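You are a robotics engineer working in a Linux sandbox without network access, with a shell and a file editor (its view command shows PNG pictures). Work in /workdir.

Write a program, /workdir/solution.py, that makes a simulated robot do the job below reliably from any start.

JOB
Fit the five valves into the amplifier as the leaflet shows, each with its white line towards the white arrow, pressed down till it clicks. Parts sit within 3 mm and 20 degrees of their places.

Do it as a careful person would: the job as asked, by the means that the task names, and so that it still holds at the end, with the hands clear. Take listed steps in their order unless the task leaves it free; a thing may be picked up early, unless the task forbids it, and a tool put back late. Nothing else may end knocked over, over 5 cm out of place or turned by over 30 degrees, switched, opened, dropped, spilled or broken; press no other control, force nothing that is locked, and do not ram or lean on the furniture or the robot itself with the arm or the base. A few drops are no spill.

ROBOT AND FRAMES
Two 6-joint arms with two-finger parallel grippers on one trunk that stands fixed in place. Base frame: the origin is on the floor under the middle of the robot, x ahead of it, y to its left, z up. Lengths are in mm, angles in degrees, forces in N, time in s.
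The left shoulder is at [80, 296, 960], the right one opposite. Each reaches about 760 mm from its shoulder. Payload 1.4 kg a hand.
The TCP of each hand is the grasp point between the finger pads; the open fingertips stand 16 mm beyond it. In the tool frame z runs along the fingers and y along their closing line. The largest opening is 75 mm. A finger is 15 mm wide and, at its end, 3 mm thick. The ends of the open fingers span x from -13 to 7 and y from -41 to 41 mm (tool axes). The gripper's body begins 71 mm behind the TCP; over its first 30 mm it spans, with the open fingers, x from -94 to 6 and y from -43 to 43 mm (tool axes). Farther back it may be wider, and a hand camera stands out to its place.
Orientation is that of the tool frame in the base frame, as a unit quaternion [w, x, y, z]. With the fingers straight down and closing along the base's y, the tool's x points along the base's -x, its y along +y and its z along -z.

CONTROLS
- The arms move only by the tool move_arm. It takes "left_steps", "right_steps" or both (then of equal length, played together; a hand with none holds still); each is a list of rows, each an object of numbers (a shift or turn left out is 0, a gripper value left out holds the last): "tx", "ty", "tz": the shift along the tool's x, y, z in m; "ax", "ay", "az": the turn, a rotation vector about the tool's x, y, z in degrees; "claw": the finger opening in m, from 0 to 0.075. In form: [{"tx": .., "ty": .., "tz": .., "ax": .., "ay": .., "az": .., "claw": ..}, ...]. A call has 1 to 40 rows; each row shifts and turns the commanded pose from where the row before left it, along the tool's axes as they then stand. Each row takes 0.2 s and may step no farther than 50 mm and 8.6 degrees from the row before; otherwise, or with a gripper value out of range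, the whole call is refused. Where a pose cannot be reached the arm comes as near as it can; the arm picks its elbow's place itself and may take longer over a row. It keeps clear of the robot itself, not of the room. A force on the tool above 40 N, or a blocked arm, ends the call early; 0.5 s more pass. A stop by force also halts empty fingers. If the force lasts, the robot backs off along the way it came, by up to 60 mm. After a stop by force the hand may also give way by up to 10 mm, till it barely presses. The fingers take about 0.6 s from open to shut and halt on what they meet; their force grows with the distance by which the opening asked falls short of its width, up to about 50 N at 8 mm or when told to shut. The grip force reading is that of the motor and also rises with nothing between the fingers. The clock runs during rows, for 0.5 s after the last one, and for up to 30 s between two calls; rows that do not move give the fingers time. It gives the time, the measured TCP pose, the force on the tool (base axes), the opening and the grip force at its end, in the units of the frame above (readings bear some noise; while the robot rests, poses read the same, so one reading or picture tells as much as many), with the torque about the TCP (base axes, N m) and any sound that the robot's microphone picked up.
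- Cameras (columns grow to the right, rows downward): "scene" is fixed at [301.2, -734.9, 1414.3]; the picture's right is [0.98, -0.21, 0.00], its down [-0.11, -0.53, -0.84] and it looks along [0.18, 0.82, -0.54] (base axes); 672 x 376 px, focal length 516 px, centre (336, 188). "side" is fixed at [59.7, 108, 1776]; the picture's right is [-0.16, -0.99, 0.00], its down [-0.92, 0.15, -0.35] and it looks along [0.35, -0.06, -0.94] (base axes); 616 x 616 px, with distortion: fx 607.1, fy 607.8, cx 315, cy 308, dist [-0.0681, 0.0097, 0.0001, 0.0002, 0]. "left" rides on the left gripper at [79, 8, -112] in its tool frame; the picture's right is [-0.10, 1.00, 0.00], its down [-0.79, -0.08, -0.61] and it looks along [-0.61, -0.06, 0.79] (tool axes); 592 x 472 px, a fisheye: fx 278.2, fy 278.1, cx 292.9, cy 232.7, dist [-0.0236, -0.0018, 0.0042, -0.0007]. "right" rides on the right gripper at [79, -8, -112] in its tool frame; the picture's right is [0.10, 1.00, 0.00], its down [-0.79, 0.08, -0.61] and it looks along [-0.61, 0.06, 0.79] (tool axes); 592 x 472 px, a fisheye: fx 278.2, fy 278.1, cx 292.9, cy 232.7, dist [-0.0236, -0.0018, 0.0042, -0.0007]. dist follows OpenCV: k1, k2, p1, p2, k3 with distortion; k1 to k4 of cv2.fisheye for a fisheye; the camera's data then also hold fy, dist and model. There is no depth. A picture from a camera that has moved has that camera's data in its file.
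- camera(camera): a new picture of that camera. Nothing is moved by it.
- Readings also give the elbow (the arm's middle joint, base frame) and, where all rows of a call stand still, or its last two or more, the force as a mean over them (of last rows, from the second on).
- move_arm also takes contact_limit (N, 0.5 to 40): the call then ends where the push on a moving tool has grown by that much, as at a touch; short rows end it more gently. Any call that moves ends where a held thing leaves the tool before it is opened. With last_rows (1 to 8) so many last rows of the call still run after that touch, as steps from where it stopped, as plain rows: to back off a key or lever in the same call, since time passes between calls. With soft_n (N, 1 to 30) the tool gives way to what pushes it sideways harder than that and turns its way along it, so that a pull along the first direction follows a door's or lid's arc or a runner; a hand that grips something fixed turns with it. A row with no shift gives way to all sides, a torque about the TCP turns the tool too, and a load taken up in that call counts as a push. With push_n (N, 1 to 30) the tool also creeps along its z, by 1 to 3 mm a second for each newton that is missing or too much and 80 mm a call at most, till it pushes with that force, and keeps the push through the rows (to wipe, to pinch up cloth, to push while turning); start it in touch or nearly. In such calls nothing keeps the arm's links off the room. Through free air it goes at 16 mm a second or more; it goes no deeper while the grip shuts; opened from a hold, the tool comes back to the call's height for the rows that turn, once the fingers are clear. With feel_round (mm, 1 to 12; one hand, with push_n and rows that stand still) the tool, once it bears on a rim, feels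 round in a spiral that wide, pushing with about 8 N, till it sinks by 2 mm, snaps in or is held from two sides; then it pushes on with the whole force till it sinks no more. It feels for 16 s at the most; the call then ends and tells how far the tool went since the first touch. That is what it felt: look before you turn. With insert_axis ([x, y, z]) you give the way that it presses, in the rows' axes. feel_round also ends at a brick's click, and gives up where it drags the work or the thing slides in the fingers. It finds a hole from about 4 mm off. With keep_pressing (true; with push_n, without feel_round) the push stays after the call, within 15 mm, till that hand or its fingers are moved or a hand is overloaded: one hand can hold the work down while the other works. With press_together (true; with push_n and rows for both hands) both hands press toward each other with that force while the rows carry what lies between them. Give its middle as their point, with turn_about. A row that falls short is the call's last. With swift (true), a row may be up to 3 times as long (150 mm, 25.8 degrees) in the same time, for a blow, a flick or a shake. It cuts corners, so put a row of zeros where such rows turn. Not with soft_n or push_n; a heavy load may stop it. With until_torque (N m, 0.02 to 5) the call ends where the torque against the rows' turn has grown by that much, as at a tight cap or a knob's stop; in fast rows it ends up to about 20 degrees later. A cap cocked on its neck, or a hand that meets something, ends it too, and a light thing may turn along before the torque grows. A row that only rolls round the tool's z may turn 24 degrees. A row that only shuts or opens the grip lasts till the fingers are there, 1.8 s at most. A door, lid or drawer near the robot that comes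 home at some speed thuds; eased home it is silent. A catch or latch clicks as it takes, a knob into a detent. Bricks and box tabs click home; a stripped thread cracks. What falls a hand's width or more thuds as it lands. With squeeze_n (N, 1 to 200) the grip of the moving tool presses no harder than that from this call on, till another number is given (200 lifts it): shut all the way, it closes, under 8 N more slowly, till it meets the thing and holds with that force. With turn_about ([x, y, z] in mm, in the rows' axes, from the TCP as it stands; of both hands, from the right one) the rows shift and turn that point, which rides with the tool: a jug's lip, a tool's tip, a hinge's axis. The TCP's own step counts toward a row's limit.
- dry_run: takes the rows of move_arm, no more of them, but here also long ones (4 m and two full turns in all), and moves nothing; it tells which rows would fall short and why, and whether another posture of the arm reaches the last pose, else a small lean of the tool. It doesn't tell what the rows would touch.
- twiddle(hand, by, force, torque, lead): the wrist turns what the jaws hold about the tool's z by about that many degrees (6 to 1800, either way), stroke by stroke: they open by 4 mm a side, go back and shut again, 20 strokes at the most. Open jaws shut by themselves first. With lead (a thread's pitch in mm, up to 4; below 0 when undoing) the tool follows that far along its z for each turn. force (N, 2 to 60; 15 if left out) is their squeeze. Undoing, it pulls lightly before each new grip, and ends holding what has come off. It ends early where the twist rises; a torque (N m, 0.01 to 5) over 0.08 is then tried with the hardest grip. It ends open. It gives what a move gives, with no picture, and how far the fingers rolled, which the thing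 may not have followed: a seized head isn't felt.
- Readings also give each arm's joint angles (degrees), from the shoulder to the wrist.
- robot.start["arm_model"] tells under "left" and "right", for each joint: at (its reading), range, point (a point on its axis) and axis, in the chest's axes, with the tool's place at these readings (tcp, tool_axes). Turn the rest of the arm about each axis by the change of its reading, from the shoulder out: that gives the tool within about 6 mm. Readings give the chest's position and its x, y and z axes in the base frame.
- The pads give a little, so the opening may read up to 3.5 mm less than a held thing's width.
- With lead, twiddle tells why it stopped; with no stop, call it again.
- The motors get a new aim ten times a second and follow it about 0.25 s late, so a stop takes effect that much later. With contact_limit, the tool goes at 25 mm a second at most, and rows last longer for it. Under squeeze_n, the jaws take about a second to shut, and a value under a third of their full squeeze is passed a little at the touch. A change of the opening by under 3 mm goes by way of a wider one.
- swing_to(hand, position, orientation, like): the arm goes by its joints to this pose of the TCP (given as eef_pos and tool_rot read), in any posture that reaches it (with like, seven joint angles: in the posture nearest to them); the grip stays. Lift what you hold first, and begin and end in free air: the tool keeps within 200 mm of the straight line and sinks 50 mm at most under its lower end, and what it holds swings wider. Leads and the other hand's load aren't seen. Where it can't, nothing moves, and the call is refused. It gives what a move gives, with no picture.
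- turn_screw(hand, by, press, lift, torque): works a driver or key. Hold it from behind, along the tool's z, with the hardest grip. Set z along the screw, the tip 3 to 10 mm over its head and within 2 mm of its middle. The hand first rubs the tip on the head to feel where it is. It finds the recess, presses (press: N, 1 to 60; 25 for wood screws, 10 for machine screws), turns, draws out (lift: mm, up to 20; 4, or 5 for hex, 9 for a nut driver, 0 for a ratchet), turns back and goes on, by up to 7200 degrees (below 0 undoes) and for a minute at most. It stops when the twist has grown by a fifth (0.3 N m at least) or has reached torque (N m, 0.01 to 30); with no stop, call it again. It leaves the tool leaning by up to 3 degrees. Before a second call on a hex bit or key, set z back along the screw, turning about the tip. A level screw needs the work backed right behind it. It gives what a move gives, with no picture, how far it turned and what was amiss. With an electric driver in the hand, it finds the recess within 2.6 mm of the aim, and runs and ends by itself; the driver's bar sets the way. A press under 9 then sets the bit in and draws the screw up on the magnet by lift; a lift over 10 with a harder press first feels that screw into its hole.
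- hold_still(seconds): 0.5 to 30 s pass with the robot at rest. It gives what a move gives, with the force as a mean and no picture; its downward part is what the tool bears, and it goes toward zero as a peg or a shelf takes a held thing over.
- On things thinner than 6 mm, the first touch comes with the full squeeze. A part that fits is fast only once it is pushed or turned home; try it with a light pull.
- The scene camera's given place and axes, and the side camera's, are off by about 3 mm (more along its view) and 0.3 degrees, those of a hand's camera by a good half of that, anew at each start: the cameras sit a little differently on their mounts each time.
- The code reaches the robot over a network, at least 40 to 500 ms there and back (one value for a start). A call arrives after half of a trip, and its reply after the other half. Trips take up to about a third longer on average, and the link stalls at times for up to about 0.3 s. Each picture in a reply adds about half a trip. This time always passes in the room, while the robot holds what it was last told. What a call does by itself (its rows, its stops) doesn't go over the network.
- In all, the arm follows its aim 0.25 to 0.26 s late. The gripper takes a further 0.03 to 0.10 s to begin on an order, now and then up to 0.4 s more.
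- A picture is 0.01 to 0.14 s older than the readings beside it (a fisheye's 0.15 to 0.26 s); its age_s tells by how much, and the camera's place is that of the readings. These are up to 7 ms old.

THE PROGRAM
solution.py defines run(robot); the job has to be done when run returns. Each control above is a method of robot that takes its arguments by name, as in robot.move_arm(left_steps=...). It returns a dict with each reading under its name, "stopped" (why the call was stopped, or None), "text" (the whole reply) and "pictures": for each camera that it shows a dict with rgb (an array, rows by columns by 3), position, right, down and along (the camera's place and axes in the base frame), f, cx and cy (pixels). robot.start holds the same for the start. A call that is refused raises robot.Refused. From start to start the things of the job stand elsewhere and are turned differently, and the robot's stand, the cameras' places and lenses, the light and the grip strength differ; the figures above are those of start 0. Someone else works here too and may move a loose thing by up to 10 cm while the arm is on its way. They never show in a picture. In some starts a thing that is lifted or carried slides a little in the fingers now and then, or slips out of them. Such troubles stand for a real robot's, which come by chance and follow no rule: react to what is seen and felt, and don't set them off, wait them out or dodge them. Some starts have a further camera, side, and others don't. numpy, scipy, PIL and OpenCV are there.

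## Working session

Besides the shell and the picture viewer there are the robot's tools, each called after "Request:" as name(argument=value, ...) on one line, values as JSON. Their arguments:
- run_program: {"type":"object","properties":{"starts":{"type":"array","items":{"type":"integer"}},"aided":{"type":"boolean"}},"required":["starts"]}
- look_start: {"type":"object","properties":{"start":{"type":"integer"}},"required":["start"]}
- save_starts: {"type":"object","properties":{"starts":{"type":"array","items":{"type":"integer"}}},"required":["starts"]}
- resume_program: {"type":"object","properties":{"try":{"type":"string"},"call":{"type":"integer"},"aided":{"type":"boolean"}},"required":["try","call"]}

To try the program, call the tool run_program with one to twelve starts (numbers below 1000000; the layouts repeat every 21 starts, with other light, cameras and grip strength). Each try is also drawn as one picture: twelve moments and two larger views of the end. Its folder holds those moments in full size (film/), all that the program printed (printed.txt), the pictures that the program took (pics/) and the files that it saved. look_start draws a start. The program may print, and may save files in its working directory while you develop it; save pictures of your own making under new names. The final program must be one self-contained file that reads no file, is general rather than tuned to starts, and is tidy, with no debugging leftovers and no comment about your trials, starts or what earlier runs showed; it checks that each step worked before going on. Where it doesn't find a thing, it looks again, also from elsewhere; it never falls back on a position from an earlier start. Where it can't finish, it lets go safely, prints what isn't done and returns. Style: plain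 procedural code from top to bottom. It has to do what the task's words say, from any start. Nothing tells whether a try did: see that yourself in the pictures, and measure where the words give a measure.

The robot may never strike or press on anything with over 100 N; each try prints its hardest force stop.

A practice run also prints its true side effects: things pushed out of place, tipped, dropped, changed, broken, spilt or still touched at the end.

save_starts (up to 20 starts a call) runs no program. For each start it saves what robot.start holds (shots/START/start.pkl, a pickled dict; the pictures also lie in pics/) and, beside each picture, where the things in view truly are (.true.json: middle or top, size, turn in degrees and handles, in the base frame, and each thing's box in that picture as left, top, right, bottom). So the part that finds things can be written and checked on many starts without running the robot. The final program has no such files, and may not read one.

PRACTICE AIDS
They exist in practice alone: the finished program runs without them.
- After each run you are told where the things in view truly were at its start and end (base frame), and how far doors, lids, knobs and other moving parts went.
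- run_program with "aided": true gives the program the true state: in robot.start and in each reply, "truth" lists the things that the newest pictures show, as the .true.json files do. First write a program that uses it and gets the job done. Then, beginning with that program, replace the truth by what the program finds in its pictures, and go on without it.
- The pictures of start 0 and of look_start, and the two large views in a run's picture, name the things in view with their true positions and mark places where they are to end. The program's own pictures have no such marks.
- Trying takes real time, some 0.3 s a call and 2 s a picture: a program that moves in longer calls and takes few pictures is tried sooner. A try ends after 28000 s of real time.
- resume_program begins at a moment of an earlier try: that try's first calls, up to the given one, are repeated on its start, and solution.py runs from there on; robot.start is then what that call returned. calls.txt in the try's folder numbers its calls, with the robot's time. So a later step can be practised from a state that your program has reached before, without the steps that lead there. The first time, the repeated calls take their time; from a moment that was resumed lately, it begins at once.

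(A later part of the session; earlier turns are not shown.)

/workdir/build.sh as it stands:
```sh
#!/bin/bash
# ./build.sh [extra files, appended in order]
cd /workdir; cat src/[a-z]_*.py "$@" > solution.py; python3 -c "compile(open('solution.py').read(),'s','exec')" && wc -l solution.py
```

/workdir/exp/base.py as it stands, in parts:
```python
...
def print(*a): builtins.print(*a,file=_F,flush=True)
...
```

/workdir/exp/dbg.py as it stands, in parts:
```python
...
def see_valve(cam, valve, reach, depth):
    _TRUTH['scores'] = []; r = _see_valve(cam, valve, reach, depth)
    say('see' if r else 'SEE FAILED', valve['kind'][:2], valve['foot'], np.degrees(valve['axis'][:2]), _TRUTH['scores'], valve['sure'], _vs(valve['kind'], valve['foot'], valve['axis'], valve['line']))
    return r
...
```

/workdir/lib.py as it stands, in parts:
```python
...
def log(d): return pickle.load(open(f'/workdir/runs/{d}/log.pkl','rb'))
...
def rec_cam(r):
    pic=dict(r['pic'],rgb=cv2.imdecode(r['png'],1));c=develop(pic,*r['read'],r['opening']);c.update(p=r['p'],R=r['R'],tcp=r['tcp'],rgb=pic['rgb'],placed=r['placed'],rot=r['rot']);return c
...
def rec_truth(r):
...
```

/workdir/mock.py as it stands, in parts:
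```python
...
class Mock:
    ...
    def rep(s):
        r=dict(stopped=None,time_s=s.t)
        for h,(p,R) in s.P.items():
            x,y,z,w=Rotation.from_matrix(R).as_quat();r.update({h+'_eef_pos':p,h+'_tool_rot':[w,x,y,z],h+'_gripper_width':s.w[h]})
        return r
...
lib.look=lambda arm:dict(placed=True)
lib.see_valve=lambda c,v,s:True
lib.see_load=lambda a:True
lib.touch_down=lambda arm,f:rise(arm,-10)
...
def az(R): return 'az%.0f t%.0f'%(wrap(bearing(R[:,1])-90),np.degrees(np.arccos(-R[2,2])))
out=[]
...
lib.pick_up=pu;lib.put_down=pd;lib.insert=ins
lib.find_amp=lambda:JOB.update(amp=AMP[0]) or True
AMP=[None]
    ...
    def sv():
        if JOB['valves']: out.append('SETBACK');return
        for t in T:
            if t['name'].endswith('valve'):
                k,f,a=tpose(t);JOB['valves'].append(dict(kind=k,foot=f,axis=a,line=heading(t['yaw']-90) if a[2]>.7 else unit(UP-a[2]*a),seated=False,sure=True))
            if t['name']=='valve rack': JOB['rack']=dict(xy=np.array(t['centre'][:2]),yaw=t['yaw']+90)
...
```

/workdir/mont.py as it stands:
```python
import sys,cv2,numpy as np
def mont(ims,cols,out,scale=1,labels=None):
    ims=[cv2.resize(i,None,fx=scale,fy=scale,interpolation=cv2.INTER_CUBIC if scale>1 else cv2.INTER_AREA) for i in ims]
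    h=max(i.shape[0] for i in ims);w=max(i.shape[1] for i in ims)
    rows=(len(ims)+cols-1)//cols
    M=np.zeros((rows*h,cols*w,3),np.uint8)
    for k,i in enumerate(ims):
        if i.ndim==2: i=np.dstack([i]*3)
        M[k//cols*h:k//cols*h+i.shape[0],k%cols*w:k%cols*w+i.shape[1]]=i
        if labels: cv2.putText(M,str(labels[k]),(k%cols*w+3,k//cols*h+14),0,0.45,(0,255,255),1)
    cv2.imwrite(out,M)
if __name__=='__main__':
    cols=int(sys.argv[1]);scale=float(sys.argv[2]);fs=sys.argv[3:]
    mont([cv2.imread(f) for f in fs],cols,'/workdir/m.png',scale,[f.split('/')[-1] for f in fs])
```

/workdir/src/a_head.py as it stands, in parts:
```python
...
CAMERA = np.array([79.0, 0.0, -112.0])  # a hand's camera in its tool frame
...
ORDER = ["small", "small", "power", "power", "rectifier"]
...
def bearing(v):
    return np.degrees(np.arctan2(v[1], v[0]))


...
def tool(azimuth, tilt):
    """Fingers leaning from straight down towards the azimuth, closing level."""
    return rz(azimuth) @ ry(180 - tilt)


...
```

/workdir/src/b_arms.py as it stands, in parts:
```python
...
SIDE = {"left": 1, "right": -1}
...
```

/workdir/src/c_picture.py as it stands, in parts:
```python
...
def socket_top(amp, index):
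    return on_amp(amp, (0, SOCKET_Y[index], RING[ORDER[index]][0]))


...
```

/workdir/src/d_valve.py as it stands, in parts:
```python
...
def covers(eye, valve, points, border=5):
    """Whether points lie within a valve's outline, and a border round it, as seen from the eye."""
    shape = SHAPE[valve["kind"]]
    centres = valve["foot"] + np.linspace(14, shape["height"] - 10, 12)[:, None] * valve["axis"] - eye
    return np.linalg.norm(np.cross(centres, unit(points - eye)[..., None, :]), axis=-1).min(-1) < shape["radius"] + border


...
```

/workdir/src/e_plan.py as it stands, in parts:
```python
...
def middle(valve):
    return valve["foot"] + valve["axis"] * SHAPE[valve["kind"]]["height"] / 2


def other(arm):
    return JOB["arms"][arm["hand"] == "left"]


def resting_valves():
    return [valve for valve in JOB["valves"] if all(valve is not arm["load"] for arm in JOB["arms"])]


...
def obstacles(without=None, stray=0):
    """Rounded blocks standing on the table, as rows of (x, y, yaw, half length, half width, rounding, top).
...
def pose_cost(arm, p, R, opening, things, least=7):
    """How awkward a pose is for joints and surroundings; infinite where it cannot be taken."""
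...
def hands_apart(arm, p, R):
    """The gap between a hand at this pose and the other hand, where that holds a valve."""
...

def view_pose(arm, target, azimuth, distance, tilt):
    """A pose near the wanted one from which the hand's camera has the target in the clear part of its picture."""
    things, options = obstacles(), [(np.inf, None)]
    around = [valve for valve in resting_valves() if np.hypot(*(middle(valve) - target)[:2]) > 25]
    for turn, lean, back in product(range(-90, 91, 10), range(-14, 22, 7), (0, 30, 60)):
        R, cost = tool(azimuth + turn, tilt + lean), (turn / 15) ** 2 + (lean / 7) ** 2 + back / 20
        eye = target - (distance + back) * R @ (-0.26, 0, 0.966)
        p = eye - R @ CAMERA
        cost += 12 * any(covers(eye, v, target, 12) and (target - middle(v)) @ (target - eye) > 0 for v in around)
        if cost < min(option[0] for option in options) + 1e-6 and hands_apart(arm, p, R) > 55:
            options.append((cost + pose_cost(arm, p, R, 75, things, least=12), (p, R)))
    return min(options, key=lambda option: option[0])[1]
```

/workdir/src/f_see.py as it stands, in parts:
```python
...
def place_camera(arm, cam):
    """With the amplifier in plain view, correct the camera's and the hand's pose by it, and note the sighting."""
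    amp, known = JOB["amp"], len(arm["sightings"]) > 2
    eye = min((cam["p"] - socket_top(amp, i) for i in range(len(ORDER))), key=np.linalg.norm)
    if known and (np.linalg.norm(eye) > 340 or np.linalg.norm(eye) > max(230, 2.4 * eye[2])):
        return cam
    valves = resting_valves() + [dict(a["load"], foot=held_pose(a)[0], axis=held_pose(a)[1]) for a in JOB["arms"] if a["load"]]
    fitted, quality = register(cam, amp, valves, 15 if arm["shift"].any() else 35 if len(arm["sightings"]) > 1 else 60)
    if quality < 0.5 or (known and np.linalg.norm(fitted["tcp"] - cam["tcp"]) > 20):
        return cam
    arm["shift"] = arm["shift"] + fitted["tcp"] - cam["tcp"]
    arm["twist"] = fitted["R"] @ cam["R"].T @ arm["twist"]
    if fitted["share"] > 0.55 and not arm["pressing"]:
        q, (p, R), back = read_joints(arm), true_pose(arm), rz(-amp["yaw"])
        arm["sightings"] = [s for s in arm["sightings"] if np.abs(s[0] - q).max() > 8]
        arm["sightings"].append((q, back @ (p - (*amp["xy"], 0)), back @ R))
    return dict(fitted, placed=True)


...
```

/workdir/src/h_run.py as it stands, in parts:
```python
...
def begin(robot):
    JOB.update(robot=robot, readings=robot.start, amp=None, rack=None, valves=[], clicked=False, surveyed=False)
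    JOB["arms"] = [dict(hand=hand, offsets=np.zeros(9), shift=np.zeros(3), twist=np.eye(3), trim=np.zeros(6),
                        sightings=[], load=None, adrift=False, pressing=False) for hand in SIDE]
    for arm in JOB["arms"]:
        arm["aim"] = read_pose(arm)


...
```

```bash
cd /workdir; python3 - <<'E'
s=open('mock.py').read()
s=s.replace("lib.see_valve=lambda c,v,s:True","lib.see_valve=lambda c,v,s,d:True\nlib.wrong_colour=lambda c,v:0").replace("lib.see_load=lambda a:True","lib.see_load=lambda a,watched=False:True")
s=s.replace("r=dict(stopped=None,time_s=s.t)","r=dict(stopped=None,time_s=s.t,text='')")
s=s.replace("lib.find_amp=","""_vp=lib.view_pose
def vp(arm,target,azimuth,distance,tilt):
    r=_vp(arm,target,azimuth,distance,tilt)
    if other(arm)['load']: out.append('W none' if r is None else 'W(%s d%.0f)'%(az(r[1]),np.linalg.norm(r[0]+r[1]@CAMERA-target)))
    return r
lib.view_pose=vp
lib.find_amp=""")
s=s.replace("seated=False,sure=True))","seated=False,sure=True,hints=0))")
open('mock.py','w').write(s)
E
export OMP_NUM_THREADS=1; (python3 mock.py 0 1 2 3 5 > /tmp/a.txt 2>&1 &  python3 mock.py 6 10 11 15 18 > /tmp/b.txt 2>&1; wait); cat /tmp/a.txt /tmp/b.txt
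```

```text
All five valves have clicked home.
0 (550, -150) R[c0 > V1 az1 t30 gap16 b14 e70] W(az-69 t57 d310) L[c0 >] R[c0 > V2 az6 t30 gap10 b14 e80] W(az-54 t57 d310) L[c0 >] R[c0 > V3 az28 t30 gap17 b15 e84] W(az-62 t50 d310) L[c0 >] R[c2 >] R[c0 > V4 az10 t30 gap12 b14 e89] W(az-50 t57 d310) L[c0 >] R[c0 > V5 az7 t30 gap6 b14 e92] W(az-53 t57 d310) robot 508 calls 226 margin 4 cpu 27
All five valves have clicked home.
1 (550, -100) L[c0 > V1 az-15 t30 gap15 b15 e60] W(az85 t50 d310) L[c0 > V2 az0 t35 gap8 b16 e48] W(az72 t57 d310) L[c0 >] R[c0 > V3 az5 t30 gap20 b14 e76] W(az-55 t57 d310) L[c0 >] R[c0 > V4 az7 t30 gap11 b14 e84] W(az-53 t57 d310) L[c0 >] R[c0 > V5 az10 t30 gap8 b14 e89] W(az-50 t57 d310) robot 419 calls 185 margin 4 cpu 20
All five valves have clicked home.
2 (600, -50) L[c0 > V1 az-21 t30 gap14 b15 e50] W(az79 t50 d310) L[c0 > V2 az4 t40 gap10 b17 e52] W(az76 t57 d310) L[c0 >] R[c0 > V3 az9 t35 gap19 b17 e54] W(az-61 t57 d310) L[c0 >] R[c0 > V4 az12 t30 gap12 b15 e56] W(az-48 t57 d310) L[c0 >] R[c0 > V5 az6 t30 gap6 b15 e65] W(az-54 t57 d310) robot 415 calls 186 margin 4 cpu 21
All five valves have clicked home.
3 (650, -100) L[c0 > V1 az-2 t50 gap18 b21 e51] W(az70 t57 d310) L[c0 >] R[c0 > V2 az23 t40 gap9 b19 e47] W(az-57 t57 d310) R[c3 > V3 az44 t40 gap16 b18 e48] W(az-54 t50 d310) L[c0 >] R[c0 > V4 az7 t35 gap11 b17 e50] W(az-53 t57 d310) L[c0 >] R[c0 > V5 az15 t35 gap5 b17 e58] W(az-55 t57 d310) robot 411 calls 188 margin 4 cpu 19
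All five valves have clicked home.
5 (550, -150) R[c0 > V1 az1 t30 gap16 b14 e70] W(az-69 t57 d310) L[c0 >] R[c0 > V2 az6 t30 gap10 b14 e80] W(az-54 t57 d310) R[c0 > V3 az26 t30 gap17 b15 e84] W(az-44 t57 d310) L[c0 >] R[c0 > V4 az15 t30 gap10 b14 e89] W(az-55 t57 d310) L[c0 >] L[c0 >] R[c0 > V5 az10 t30 gap8 b14 e92] W(az-50 t57 d310) robot 502 calls 217 margin 4 cpu 27
All five valves have clicked home.
6 (600, -50) L[c0 > V1 az-21 t30 gap14 b15 e50] W(az79 t50 d310) L[c0 > V2 az4 t40 gap10 b17 e52] W(az76 t57 d310) L[c0 >] R[c0 > V3 az11 t35 gap20 b17 e55] W(az-59 t57 d310) L[c0 >] L[c2 >] R[c0 > V4 az10 t30 gap12 b15 e56] W(az-50 t57 d310) L[c0 >] R[c0 > V5 az12 t30 gap7 b15 e65] W(az-58 t57 d310) robot 454 calls 202 margin 4 cpu 22
All five valves have clicked home.
10 (650, -150) R[c0 > V1 az5 t40 gap17 b19 e44] W(az-69 t57 d310) L[c0 >] R[c0 > V2 az0 t40 gap8 b19 e54] W(az-76 t57 d310) L[c0 >] R[c0 > V3 az27 t35 gap17 b17 e49] W(az-63 t50 d310) L[c0 >] R[c0 > V4 az6 t35 gap10 b17 e58] W(az-54 t57 d310) L[c0 >] R[c0 > V5 az10 t30 gap8 b15 e48] W(az-50 t57 d310) robot 460 calls 208 margin 4 cpu 22
All five valves have clicked home.
11 (650, -150) R[c3 > V1 az35 t40 gap13 b19 e47] W(az-65 t50 d310) L[c0 >] R[c0 > V2 az0 t40 gap8 b19 e54] W(az-76 t57 d310) L[c0 >] R[c0 > V3 az35 t35 gap16 b17 e46] W(az-59 t50 d310) L[c0 >] R[c0 > V4 az7 t35 gap11 b17 e58] W(az-53 t57 d310) L[c0 >] R[c0 > V5 az10 t30 gap8 b15 e48] W(az-50 t57 d310) robot 459 calls 208 margin 4 cpu 21
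All five valves have clicked home.
15 (650, -150) L[c0 >] R[c0 > V1 az7 t40 gap17 b19 e45] W(az-69 t57 d310) L[c0 >] R[c0 > V2 az2 t40 gap9 b19 e55] W(az-76 t57 d310) R[c2 > V3 az16 t35 gap19 b17 e51] W(az-54 t57 d310) L[c0 >] R[c0 > V4 az8 t35 gap11 b17 e58] W(az-52 t57 d310) L[c0 >] R[c0 >] R[c0 > V5 az5 t30 gap5 b15 e48] W(az-55 t57 d310) robot 495 calls 226 margin 4 cpu 23
All five valves have clicked home.
18 (650, -150) R[c1 > V1 az16 t40 gap17 b19 e48] W(az-64 t57 d310) L[c0 >] R[c0 > V2 az1 t40 gap9 b19 e55] W(az-77 t57 d310) L[c0 >] R[c0 > V3 az26 t35 gap17 b17 e49] W(az-44 t57 d310) L[c0 >] R[c0 > V4 az12 t35 gap12 b17 e58] W(az-48 t57 d310) L[c0 >] R[c0 > V5 az11 t30 gap7 b15 e48] W(az-49 t57 d310) robot 465 calls 208 margin 4 cpu 21
```

```bash
cd /workdir; python3 - <<'E'
s=open('src/e_plan.py').read()
i=s.index('def view_pose')
s=s[:i]+'''def view_pose(arm, target, azimuth, distance, tilt):
    """A pose near the wanted one from which the hand's camera has the target in the clear part of its picture."""
    things, least, best = obstacles(), np.inf, None
    around = [valve for valve in resting_valves() if np.hypot(*(middle(valve) - target)[:2]) > 25]
    changes = np.array(list(product(range(-90, 91, 10), range(-14, 22, 7), (0, 30, 60), (0, -35, 35))))
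    for cost, turn, lean, back, squint in sorted(zip(((changes / (15, 7, 35, 25)) ** 2).sum(1), *changes.T)):
        if cost >= least:
            break
        eye = target - (distance + back) * tool(azimuth + turn, tilt + lean) @ (-0.26, 0, 0.966)
        R = tool(azimuth + turn + squint, tilt + lean)
        p = eye - R @ CAMERA
        cost += 12 * any(covers(eye, v, target, 12) and (target - middle(v)) @ (target - eye) > 0 for v in around)
        cost += pose_cost(arm, p, R, 75, things, least=12) if hands_apart(arm, p, R) > 50 else np.inf
        if cost < least:
            least, best = cost, (p, R)
    return best
'''
open('src/e_plan.py','w').write(s)
s=open('mock.py').read()
s=s.replace("'W(%s d%.0f)'%(az(r[1]),np.linalg.norm(r[0]+r[1]@CAMERA-target))","'W(%s ray%.0f d%.0f)'%(az(r[1]),bearing(target-r[0]-r[1]@CAMERA),np.linalg.norm(r[0]+r[1]@CAMERA-target))")
open('mock.py','w').write(s)
s=open('src/f_see.py').read()
a='''    eye = min((cam["p"] - socket_top(amp, i) for i in range(len(ORDER))), key=np.linalg.norm)
    if known and (np.linalg.norm(eye) > 340 or np.linalg.norm(eye) > max(230, 2.4 * eye[2])):
        return cam
'''
b='''    eye = min((cam["p"] - socket_top(amp, i) for i in range(len(ORDER))), key=np.linalg.norm)
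    telling = np.linalg.norm(eye) < np.clip(2.4 * eye[2], 230, 340)  # from afar or low down, distance is misjudged
    if known and not telling and not other(arm)["load"]:
        return cam
'''
assert a in s; s=s.replace(a,b)
s=s.replace('''if fitted["share"] > 0.55 and not arm["pressing"]:''','''if fitted["share"] > 0.5 and (telling or not known) and not arm["pressing"]:''')
open('src/f_see.py','w').write(s)
E
export OMP_NUM_THREADS=1; (python3 mock.py 0 2  > /tmp/a.txt 2>&1 &  python3 mock.py 3 10 > /tmp/b.txt 2>&1; wait); cat /tmp/a.txt /tmp/b.txt
```

```text
All five valves have clicked home.
0 (550, -150) R[c0 > V1 az1 t30 gap16 b14 e70] W(az-34 t50 ray-69 d310) L[c0 >] R[c0 > V2 az6 t30 gap10 b14 e80] W(az-19 t50 ray-54 d310) L[c0 >] R[c0 > V3 az28 t30 gap17 b15 e84] W(az-62 t50 ray-62 d310) L[c0 >] R[c2 >] R[c0 > V4 az10 t30 gap12 b14 e89] W(az-50 t57 ray-50 d310) L[c0 >] R[c0 > V5 az7 t30 gap6 b14 e92] W(az-53 t57 ray-53 d310) robot 509 calls 226 margin 4 cpu 25
All five valves have clicked home.
2 (600, -50) L[c0 > V1 az-21 t30 gap14 b15 e50] W(az69 t50 ray69 d310) L[c0 > V2 az4 t40 gap10 b17 e52] W(az31 t50 ray66 d310) L[c0 >] R[c0 > V3 az9 t35 gap19 b17 e54] W(az-26 t50 ray-61 d310) L[c0 >] R[c0 > V4 az12 t30 gap12 b15 e56] W(az-48 t57 ray-48 d310) L[c0 >] R[c0 > V5 az6 t30 gap6 b15 e65] W(az-54 t57 ray-54 d310) robot 404 calls 186 margin 4 cpu 19
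All five valves have clicked home.
3 (650, -100) L[c0 > V1 az-2 t50 gap18 b21 e51] W(az25 t50 ray60 d310) L[c0 >] R[c0 > V2 az23 t40 gap9 b19 e47] W(az-12 t50 ray-47 d310) R[c3 > V3 az44 t40 gap16 b18 e48] W(az-54 t50 ray-54 d310) L[c0 >] R[c0 > V4 az7 t35 gap11 b17 e50] W(az-53 t57 ray-53 d310) L[c0 >] R[c0 > V5 az15 t35 gap5 b17 e58] W(az-20 t50 ray-55 d310) robot 410 calls 188 margin 4 cpu 18
All five valves have clicked home.
10 (650, -150) R[c0 > V1 az5 t40 gap17 b19 e44] W(az-24 t50 ray-59 d310) L[c0 >] R[c0 > V2 az0 t40 gap8 b19 e54] W(az-21 t50 ray-56 d310) L[c0 >] R[c0 > V3 az27 t35 gap17 b17 e49] W(az-8 t50 ray-43 d310) L[c0 >] R[c0 > V4 az6 t35 gap10 b17 e58] W(az-54 t57 ray-54 d310) L[c0 >] R[c0 > V5 az10 t30 gap8 b15 e48] W(az-50 t57 ray-50 d310) robot 456 calls 208 margin 4 cpu 19
```

```bash
cd /workdir; ./build.sh exp/dbg.py; cat > t37.py <<'E'
from lib import *
import lib
L=log('020_start105')
begin(type('R',(),dict(start={h+'_eef_pos':[300,0,900] for h in SIDE}|{h+'_tool_rot':[0,0,1,0] for h in SIDE})))
for n in (11,13,14,15,22,24,25,242,243,245,246):
    r=L[n];c=rec_cam(r);T=rec_truth(r);t=min(T,key=lambda v:np.linalg.norm(v['centre']-r['tcp']))
    v=min(r['valves'],key=lambda v:np.linalg.norm(middle(v)-t['centre']));v=dict(v,sure=False,hints=0);f0=v['foot']
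    t0=time.time();ok=see_valve(c,v,12,1.5);print(n,v['kind'],ok,v['foot']-f0,v['sure'],'%.1f'%(time.time()-t0))
E
OMP_NUM_THREADS=1 python3 t37.py
```

```text
1474 solution.py
11 small True [4.6 1.3 0.1] False 0.5
13 power True [-12.    2.    2.3] False 0.5
14 small True [-4.8  1.5  1.8] True 0.2
15 small False [0. 0. 0.] False 0.2
22 small True [-1.2  5.5  3.2] True 0.2
24 small True [ 0.4 -1.  -0. ] True 0.2
25 small True [-0.9 -1.2  0.1] True 0.2
242 power True [0.7 0.3 1.1] True 0.4
243 power True [ 1.7 -0.1  0. ] False 0.4
245 power True [-0.1  1.  -0.7] False 0.3
246 power True [-0.1 -1.3  2.3] False 0.3
```

Request:
run_program(starts=[126,127,129,136], aided=true)

```text
start 126: the program ran to its end; ended at 1175 s after 646 calls; force stops 0; side effects: none; picture: runs/022_start126/film.png
truly, at the start (base frame, mm): small preamp valve middle [401.0, 137.0, 809.0], turned -61.0 degrees; small preamp valve middle [394.0, 247.0, 809.0], turned -116.0 degrees; brown based power valve middle [315.0, 124.0, 803.0], turned 92.0 degrees; brown based power valve middle [598.0, 198.0, 776.0], turned 101.0 degrees; tall rectifier valve middle [344.0, 37.0, 814.0], turned 103.0 degrees; valve rack middle [443.0, 198.0, 774.0], turned -86.0 degrees; memory stick middle [595.0, 335.0, 764.0], turned 70.0 degrees; valve amplifier middle [550.0, -150.0, 815.0], turned -90.0 degrees; computer mouse middle [147.0, 593.0, 783.0], turned 8.0 degrees; mouse button middle [135.0, 616.0, 794.0], slid to -0.0 (shut 0.0, open 1.0); scroll wheel middle [147.0, 629.0, 786.0], turned to 0.0 degrees (shut 0.0, open 360.0); guitar pick middle [680.0, 399.0, 760.0], turned 0.0 degrees
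truly, at the end (base frame, mm): small preamp valve middle [527.0, -50.0, 841.0], turned -91.0 degrees; small preamp valve middle [527.0, -92.0, 841.0], turned -89.0 degrees; brown based power valve middle [527.0, -142.0, 857.0], turned -90.0 degrees; brown based power valve middle [526.0, -194.0, 857.0], turned -89.0 degrees; tall rectifier valve middle [526.0, -247.0, 867.0], turned -90.0 degrees; echo pedal footswitch middle [594.0, -485.0, 806.0], slid to -0.0 (shut 0.0, open 2.0); computer mouse middle [147.0, 593.0, 783.0], turned 8.0 degrees; drive pedal footswitch middle [594.0, -365.0, 806.0], slid to -0.0 (shut 0.0, open 2.0); mouse button middle [135.0, 616.0, 794.0], slid to -0.0 (shut 0.0, open 1.0); valve rack middle [443.0, 198.0, 774.0], turned -86.0 degrees; memory stick middle [595.0, 335.0, 764.0], turned 70.0 degrees; echo pedal middle [630.0, -485.0, 778.0], turned -90.0 degrees; drive pedal middle [630.0, -365.0, 778.0], turned -90.0 degrees; echo time knob middle [666.0, -468.0, 803.0], turned to 135.0 degrees (shut 0.0, open 270.0); echo mix knob middle [666.0, -502.0, 803.0], turned to 135.0 degrees (shut 0.0, open 270.0); drive tone knob middle [666.0, -382.0, 803.0], turned to 135.0 degrees (shut 0.0, open 270.0)
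truly, parts that move: mouse button slides from 0 (shut) to 1 (open) mm: -0 at the start, -0 to -0 on the way, -0 at the end; scroll wheel turns from 0 (shut) to 360 (open) degrees: 0 at the start, 0 to 0 on the way, 0 at the end; forward arrow key slides from 0 (shut) to 2 (open) mm: -0 at the start, -0 to -0 on the way, -0 at the end; second shift key slides from 0 (shut) to 2 (open) mm: -0 at the start, -0 to -0 on the way, -0 at the end; down arrow key slides from 0 (shut) to 2 (open) mm: -0 at the start, -0 to -0 on the way, -0 at the end; enter key slides from 0 (shut) to 2 (open) mm: -0 at the start, -0 to -0 on the way, -0 at the end; drive pedal footswitch slides from 0 (shut) to 2 (open) mm: -0 at the start, -0 to -0 on the way, -0 at the end; drive gain knob turns from 0 (shut) to 270 (open) degrees: 135 at the start, 135 to 135 on the way, 135 at the end
All five valves have clicked home.

start 127: the program ran to its end; ended at 933 s after 530 calls; force stops 0; side effects: none; picture: runs/022_start127/film.png
truly, at the start (base frame, mm): small preamp valve middle [387.0, 138.0, 809.0], turned -65.0 degrees; small preamp valve middle [386.0, 248.0, 809.0], turned -120.0 degrees; brown based power valve middle [333.0, 313.0, 803.0], turned 63.0 degrees; brown based power valve middle [317.0, 138.0, 803.0], turned 95.0 degrees; tall rectifier valve middle [565.0, 172.0, 814.0], turned -140.0 degrees; drive pedal footswitch middle [594.0, -315.0, 806.0], slid to -0.0 (shut 0.0, open 2.0); echo pedal footswitch middle [594.0, -435.0, 806.0], slid to -0.0 (shut 0.0, open 2.0); drive pedal middle [630.0, -315.0, 778.0], turned -90.0 degrees; valve amplifier middle [550.0, -100.0, 815.0], turned -90.0 degrees; drive gain knob middle [666.0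, -298.0, 803.0], turned to 135.0 degrees (shut 0.0, open 270.0); drive tone knob middle [666.0, -332.0, 803.0], turned to 135.0 degrees (shut 0.0, open 270.0); echo pedal middle [630.0, -435.0, 778.0], turned -90.0 degrees; valve rack middle [431.0, 196.0, 774.0], turned -90.0 degrees; echo time knob middle [666.0, -418.0, 803.0], turned to 135.0 degrees (shut 0.0, open 270.0); echo mix knob middle [666.0, -452.0, 803.0], turned to 135.0 degrees (shut 0.0, open 270.0); patch lead plug middle [699.0, -331.0, 778.0], turned -90.0 degrees
truly, at the end (base frame, mm): small preamp valve middle [529.0, 1.0, 842.0], turned -88.0 degrees; small preamp valve middle [528.0, -42.0, 841.0], turned -91.0 degrees; brown based power valve middle [526.0, -144.0, 857.0], turned -89.0 degrees; brown based power valve middle [526.0, -92.0, 857.0], turned -91.0 degrees; tall rectifier valve middle [526.0, -197.0, 867.0], turned -90.0 degrees; echo pedal footswitch middle [594.0, -435.0, 806.0], slid to -0.0 (shut 0.0, open 2.0); drive pedal footswitch middle [594.0, -315.0, 806.0], slid to -0.0 (shut 0.0, open 2.0); valve rack middle [431.0, 196.0, 774.0], turned -90.0 degrees; memory stick middle [595.0, 385.0, 764.0], turned 70.0 degrees; computer mouse middle [147.0, 643.0, 783.0], turned 8.0 degrees; echo pedal middle [630.0, -435.0, 778.0], turned -90.0 degrees; echo mix knob middle [666.0, -452.0, 803.0], turned to 135.0 degrees (shut 0.0, open 270.0); echo time knob middle [666.0, -418.0, 803.0], turned to 135.0 degrees (shut 0.0, open 270.0); drive pedal middle [630.0, -315.0, 778.0], turned -90.0 degrees; drive tone knob middle [666.0, -332.0, 803.0], turned to 135.0 degrees (shut 0.0, open 270.0); drive gain knob middle [666.0, -298.0, 803.0], turned to 135.0 degrees (shut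 0.0, open 270.0)
truly, parts that move: drive pedal footswitch slides from 0 (shut) to 2 (open) mm: -0 at the start, -0 to -0 on the way, -0 at the end; echo pedal footswitch slides from 0 (shut) to 2 (open) mm: -0 at the start, -0 to -0 on the way, -0 at the end; drive gain knob turns from 0 (shut) to 270 (open) degrees: 135 at the start, 135 to 135 on the way, 135 at the end; drive tone knob turns from 0 (shut) to 270 (open) degrees: 135 at the start, 135 to 135 on the way, 135 at the end; echo time knob turns from 0 (shut) to 270 (open) degrees: 135 at the start, 135 to 135 on the way, 135 at the end; echo mix knob turns from 0 (shut) to 270 (open) degrees: 135 at the start, 135 to 135 on the way, 135 at the end; mouse button slides from 0 (shut) to 1 (open) mm: -0 at the start, -0 to -0 on the way, -0 at the end; scroll wheel turns from 0 (shut) to 360 (open) degrees: 0 at the start, 0 to 0 on the way, 0 at the end
All five valves have clicked home.

start 129: the program ran to its end; ended at 985 s after 418 calls; force stops 0; side effects: none; picture: runs/022_start129/film.png
truly, at the start (base frame, mm): small preamp valve middle [543.0, 177.0, 809.0], turned -58.0 degrees; small preamp valve middle [529.0, 287.0, 809.0], turned -113.0 degrees; brown based power valve middle [661.0, 334.0, 803.0], turned -7.0 degrees; brown based power valve middle [422.0, 190.0, 803.0], turned -114.0 degrees; tall rectifier valve middle [469.0, 311.0, 814.0], turned -15.0 degrees; valve rack middle [581.0, 241.0, 774.0], turned -83.0 degrees; computer mouse middle [247.0, 643.0, 783.0], turned 8.0 degrees; forward arrow key middle [115.0, 614.0, 769.0], slid to -0.0 (shut 0.0, open 2.0); mouse button middle [235.0, 666.0, 794.0], slid to -0.0 (shut 0.0, open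 1.0); down arrow key middle [97.0, 613.0, 769.0], slid to -0.0 (shut 0.0, open 2.0); back arrow key middle [79.0, 611.0, 769.0], slid to -0.0 (shut 0.0, open 2.0); second shift key middle [107.0, 632.0, 770.0], slid to -0.0 (shut 0.0, open 2.0); scroll wheel middle [247.0, 679.0, 786.0], turned to 0.0 degrees (shut 0.0, open 360.0); up arrow key middle [82.0, 630.0, 770.0], slid to -0.0 (shut 0.0, open 2.0)
truly, at the end (base frame, mm): small preamp valve middle [627.0, 0.0, 841.0], turned -94.0 degrees; small preamp valve middle [529.0, 287.0, 809.0], turned -113.0 degrees; brown based power valve middle [661.0, 334.0, 803.0], turned -7.0 degrees; brown based power valve middle [422.0, 190.0, 803.0], turned -114.0 degrees; tall rectifier valve middle [469.0, 311.0, 814.0], turned -15.0 degrees; valve rack middle [581.0, 241.0, 774.0], turned -83.0 degrees; echo pedal footswitch middle [694.0, -435.0, 806.0], slid to -0.0 (shut 0.0, open 2.0)
truly, parts that move: forward arrow key slides from 0 (shut) to 2 (open) mm: -0 at the start, -0 to -0 on the way, -0 at the end; mouse button slides from 0 (shut) to 1 (open) mm: -0 at the start, -0 to -0 on the way, -0 at the end; down arrow key slides from 0 (shut) to 2 (open) mm: -0 at the start, -0 to -0 on the way, -0 at the end; back arrow key slides from 0 (shut) to 2 (open) mm: -0 at the start, -0 to -0 on the way, -0 at the end; second shift key slides from 0 (shut) to 2 (open) mm: -0 at the start, -0 to -0 on the way, -0 at the end; scroll wheel turns from 0 (shut) to 360 (open) degrees: 0 at the start, 0 to 0 on the way, 0 at the end; up arrow key slides from 0 (shut) to 2 (open) mm: -0 at the start, -0 to -0 on the way, -0 at the end; enter key slides from 0 (shut) to 2 (open) mm: -0 at the start, -0 to -0 on the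 way, -0 at the end
Not done: no valve is fitted in V2, V3, V4, V5

start 136: the program ran to its end; ended at 1944 s after 1079 calls; force stops 0; side effects: none; picture: runs/022_start136/film.png
truly, at the start (base frame, mm): small preamp valve middle [487.0, 109.0, 809.0], turned -65.0 degrees; small preamp valve middle [488.0, 219.0, 809.0], turned -120.0 degrees; brown based power valve middle [517.0, 303.0, 803.0], turned 164.0 degrees; brown based power valve middle [412.0, 213.0, 803.0], turned -167.0 degrees; tall rectifier valve middle [651.0, 217.0, 814.0], turned -40.0 degrees; valve rack middle [532.0, 167.0, 774.0], turned -90.0 degrees; computer mouse middle [247.0, 593.0, 783.0], turned 8.0 degrees; mouse button middle [235.0, 616.0, 794.0], slid to -0.0 (shut 0.0, open 1.0); forward arrow key middle [115.0, 564.0, 769.0], slid to -0.0 (shut 0.0, open 2.0); scroll wheel middle [247.0, 629.0, 786.0], turned to 0.0 degrees (shut 0.0, open 360.0)
truly, at the end (base frame, mm): small preamp valve middle [627.0, -50.0, 841.0], turned -81.0 degrees; small preamp valve middle [626.0, -92.0, 841.0], turned -89.0 degrees; brown based power valve middle [626.0, -194.0, 857.0], turned -89.0 degrees; brown based power valve middle [626.0, -142.0, 857.0], turned -90.0 degrees; tall rectifier valve middle [625.0, -247.0, 867.0], turned -91.0 degrees; drive pedal footswitch middle [694.0, -365.0, 806.0], slid to -0.0 (shut 0.0, open 2.0); valve rack middle [532.0, 167.0, 774.0], turned -90.0 degrees
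truly, parts that move: mouse button slides from 0 (shut) to 1 (open) mm: -0 at the start, -0 to -0 on the way, -0 at the end; forward arrow key slides from 0 (shut) to 2 (open) mm: -0 at the start, -0 to -0 on the way, -0 at the end; scroll wheel turns from 0 (shut) to 360 (open) degrees: 0 at the start, 0 to 0 on the way, 0 at the end; second shift key slides from 0 (shut) to 2 (open) mm: -0 at the start, -0 to -0 on the way, -0 at the end; enter key slides from 0 (shut) to 2 (open) mm: -0 at the start, -0 to -0 on the way, -0 at the end; hash key slides from 0 (shut) to 2 (open) mm: -0 at the start, -0 to -0 on the way, -0 at the end; drive pedal footswitch slides from 0 (shut) to 2 (open) mm: -0 at the start, -0 to -0 on the way, -0 at the end; drive gain knob turns from 0 (shut) to 270 (open) degrees: 135 at the start, 135 to 135 on the way, 135 at the end
All five valves have clicked home.
```

```bash
cd /workdir; cat > sm.sh <<'E'
#!/bin/bash
# short summary of a run's log
for d in "$@"; do echo "== $d"; grep -nE 'advance \(|-> False|plan ->|FAILED|STOP|TEXT|HEARD|Traceback|END' runs/$d/log.txt | sed -E 's/array|np\.(int|float)64//g; s/ +/ /g' | cut -c1-${W:-150}; done
E
chmod +x sm.sh; ./sm.sh 022_start129 022_start136
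```

```text
== 022_start129
16: 74.7 advance ('small', ([546.3, 171.5, 780.8])) 0
25: 117.3 plan -> [16.9, 'left', 'az50/t55', None]
50: 184.4 advance ('small', ([455.2, -93.4, 760. ])) 0
55: 199.7 plan -> [17.9, 'left', 'az-90/t55', None]
60: 216.5 plan -> [19.6, 'left', 'az-90/t55', None]
100: 277.5 HEARD snap
102: 280.2 STOP stopped in row 4 (left hand): the arm was blocked; the commanded pose is now the measured one
103: 280.2 TEXT move_arm stops so far: 1 | stopped in row 4 (left hand): the arm was blocked; the commanded pose is now the measured one
105: 282.1 TEXT move_arm stops so far: 1
113: 287.8 advance ('small', ([532.4, 285.4, 780.1])) 1
119: 302.8 plan -> [23.8, 'left', 'az-30/t30', None]
122: 311.0 SEE FAILED sm [535.8 284.4 780. ] [ 0. -0.1] [0.26] True err [ 2.3 -2. -1. ] tilt 0 z 781 dyaw -3
123: 311.0 pick_up -> False
124: 311.0 advance -> False
134: 347.1 advance ('small', ([530.1, 291.5, 780.2])) 1
142: 387.7 plan -> [23.9, 'left', 'az-30/t30', None]
145: 395.0 SEE FAILED sm [536.3 283.5 780.1] [0.9 0.2] [0.25] True err [ 3.3 -2.7 -0.9] tilt 0 z 781 dyaw -1
146: 395.0 pick_up -> False
147: 395.0 advance -> False
157: 431.2 advance ('small', ([529.3, 291.5, 780.8])) 1
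165: 471.6 plan -> [23.8, 'left', 'az-30/t30', None]
168: 478.8 SEE FAILED sm [536.1 283.5 780.6] [ 1. -0.1] [0.23] True err [ 3. -2.9 -0.4] tilt 0 z 781 dyaw -1
169: 478.8 pick_up -> False
170: 478.8 advance -> False
180: 514.4 advance ('small', ([531.6, 293.3, 778.8])) 1
188: 554.7 plan -> [23.9, 'left', 'az-30/t30', None]
191: 561.9 SEE FAILED sm [537. 283.6 779.5] [ 1. -0.] [0.23] True err [ 3.9 -2.7 -1.5] tilt 0 z 781 dyaw -1
192: 561.9 pick_up -> False
193: 561.9 advance -> False
203: 597.3 advance ('small', ([529.1, 290.7, 780.6])) 1
211: 637.4 plan -> [23.9, 'left', 'az-30/t30', None]
214: 644.5 SEE FAILED sm [535.9 282.9 780.1] [1.1 0.2] [0.24] True err [ 2.9 -3.3 -0.9] tilt 0 z 781 dyaw -1
215: 644.5 pick_up -> False
216: 644.5 advance -> False
226: 680.1 advance ('small', ([531.1, 293.2, 778.8])) 1
234: 721.7 plan -> [23.9, 'left', 'az-30/t30', None]
237: 728.9 SEE FAILED sm [536.6 283.6 779.5] [ 1. -0.1] [0.22] True err [ 3.6 -2.7 -1.5] tilt 0 z 781 dyaw -1
238: 728.9 pick_up -> False
239: 728.9 advance -> False
249: 764.6 advance ('small', ([531. , 292.8, 779. ])) 1
257: 804.8 plan -> [23.8, 'left', 'az-30/t30', None]
260: 812.0 SEE FAILED sm [536.1 283.2 780.4] [ 1.1 -0. ] [0.22] True err [ 3.1 -3. -0.6] tilt 0 z 781 dyaw -1
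261: 812.0 pick_up -> False
262: 812.0 advance -> False
272: 847.5 advance ('small', ([529.4, 291.1, 780.6])) 1
280: 886.9 plan -> [23.9, 'left', 'az-30/t30', None]
283: 894.2 SEE FAILED sm [536.3 283.3 779.8] [1. 0.3] [0.21] True err [ 3.3 -2.9 -1.2] tilt 0 z 781 dyaw -1
284: 894.2 pick_up -> False
285: 894.2 advance -> False
295: 930.2 advance ('small', ([530. , 284.7, 782.7])) 1
302: 963.6 plan -> [23.8, 'left', 'az-30/t30', None]
305: 972.2 SEE FAILED sm [534.5 285.3 780.9] [-0.3 -0.2] [0.23] True err [ 0.8 -1. -0.1] tilt 0 z 781 dyaw -1
306: 972.2 pick_up -> False
307: 972.2 advance -> False
310: 979.1 fill_socket -> False
311: 984.8 END real 987 [([ 0.4, 0. , -1.5, -0.1, -1.1, -5.3, -1. , -0.5, 2.9]), ([-0.3, 0.3, -1.1, 0.4, -0.4, -2.1, 1. , 0.5, 1.8])] {'xy': ([ 629.6,
== 022_start136
16: 83.5 advance ('small', ([484.3, 95.7, 781.3])) 0
23: 121.6 plan -> [7.1, 'right', 'az30/t40', None]
30: 139.7 plan -> [7.2, 'right', 'az20/t40', None]
89: 233.3 LOAD FAILED [-0.8 0.1 -2.6] ax [ 0.1 -0.5] ln 8 [0.21, 0.22] g [27. 0.1 31.6] w 20.0 err [-0.4 -0.2 0.4] tilt 1 z 817 dyaw -2
134: 292.1 STOP stopped in row 4 (right hand): the arm was blocked; the commanded pose is now the measured one
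135: 292.1 HEARD snap
136: 292.1 TEXT move_arm stops so far: 1 | stopped in row 4 (right hand): the arm was blocked; the commanded pose is now the measured one
138: 294.1 TEXT move_arm stops so far: 1
146: 300.4 advance ('small', ([496.4, 216.9, 781.5])) 1
153: 315.4 plan -> [12.6, 'left', 'az-20/t40', None]
174: 373.8 advance ('small', ([513.2, -65.1, 760. ])) 1
179: 389.8 plan -> [4.5, 'right', 'az-20/t35', None]
303: 575.0 HEARD snap
305: 576.6 STOP stopped in row 4 (right hand): the arm was blocked; the commanded pose is now the measured one
306: 576.6 TEXT move_arm stops so far: 2 | stopped in row 4 (right hand): the arm was blocked; the commanded pose is now the measured one
308: 578.7 TEXT move_arm stops so far: 2
316: 584.9 advance ('power', ([415.3, 207.9, 766.4])) 2
324: 607.7 plan -> [11.2, 'left', 'az-90/t40', None]
347: 675.6 advance ('power', ([452.7, -67.3, 760. ])) 2
352: 691.6 plan -> [3.1, 'right', 'az-40/t35', None]
393: 767.6 STOP stopped in row 4 (right hand): the arm was blocked; the commanded pose is now the measured one
394: 767.6 HEARD snap
395: 767.6 TEXT move_arm stops so far: 3 | stopped in row 4 (right hand): the arm was blocked; the commanded pose is now the measured one
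397: 769.7 TEXT move_arm stops so far: 3
405: 776.1 advance ('power', ([520.1, 293. , 759.2])) 3
412: 798.8 plan -> [10.9, 'left', 'az-80/t40', None]
443: 884.3 advance ('power', ([441.4, -59.9, 760. ])) 3
448: 900.8 plan -> [2.9, 'right', 'az-40/t35', None]
531:1031.3 STOP stopped in row 4 (right hand): the arm was blocked; the commanded pose is now the measured one
532:1031.3 TEXT move_arm stops so far: 4 | stopped in row 4 (right hand): the arm was blocked; the commanded pose is now the measured one
534:1033.3 TEXT move_arm stops so far: 4
556:1051.8 STOP stopped in row 4 (right hand): the arm was blocked; the commanded pose is now the measured one
557:1051.8 TEXT move_arm stops so far: 5 | stopped in row 4 (right hand): the arm was blocked; the commanded pose is now the measured one
559:1056.2 TEXT move_arm stops so far: 5
581:1075.4 STOP stopped in row 4 (right hand): the arm was blocked; the commanded pose is now the measured one
582:1075.4 TEXT move_arm stops so far: 6 | stopped in row 4 (right hand): the arm was blocked; the commanded pose is now the measured one
584:1079.8 TEXT move_arm stops so far: 6
588:1081.3 insert -> False
589:1081.3 advance -> False
610:1181.4 advance ('power', ([ 501.8, -224.7, 765.9])) 3
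615:1203.6 plan -> [2.9, 'right', 'az10/t35', None]
655:1274.1 HEARD snap
657:1278.1 STOP stopped in row 4 (right hand): the arm was blocked; the commanded pose is now the measured one
658:1278.1 TEXT move_arm stops so far: 7 | stopped in row 4 (right hand): the arm was blocked; the commanded pose is now the measured one
660:1280.1 TEXT move_arm stops so far: 7
668:1286.6 advance ('rectifier', ([652. , 206.7, 764.6])) 4
673:1301.3 plan -> [11.1, 'left', 'az0/t45', None]
693:1346.8 pick_up -> False
694:1346.8 advance -> False
704:1388.9 advance ('rectifier', ([649.3, 203.7, 763.4])) 4
706:1406.7 TEXT move_arm left hand out of reach, approached as far as the arm can: row 16 (row 16: joint 4 at its end (1 is at the shoulder); short by
707:1410.7 TEXT move_arm stops so far: 7
711:1417.2 plan -> [11.3, 'left', 'az-10/t45', None]
724:1458.1 pick_up -> False
725:1458.1 advance -> False
735:1496.7 advance ('rectifier', ([642.3, 206. , 757.4])) 4
740:1521.1 plan -> [11.1, 'left', 'az0/t45', None]
757:1569.6 pick_up -> False
758:1569.6 advance -> False
768:1608.2 advance ('rectifier', ([634. , 207.5, 763. ])) 4
773:1632.5 plan -> [11.1, 'left', 'az-10/t40', None]
796:1696.8 advance ('rectifier', ([457.1, -66.2, 760. ])) 4
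803:1719.1 plan -> [2.2, 'right', 'az70/t30', None]
826:1786.4 advance ('rectifier', ([ 451. , -222.9, 760. ])) 4
833:1798.6 plan -> [2.9, 'right', 'az-30/t30', None]
897:1919.3 HEARD snap
905:1943.8 END real 2186 [([ 0.9, -0.5, -1.3, -2.7, -0.4, 1. , -3.2, -0.9, 1.2]), ([-1.3, 0.7, -0.9, 3. , -1. , -3.3, 3.2, 0.9, 4.4])] {'xy': ([ 626. 
```

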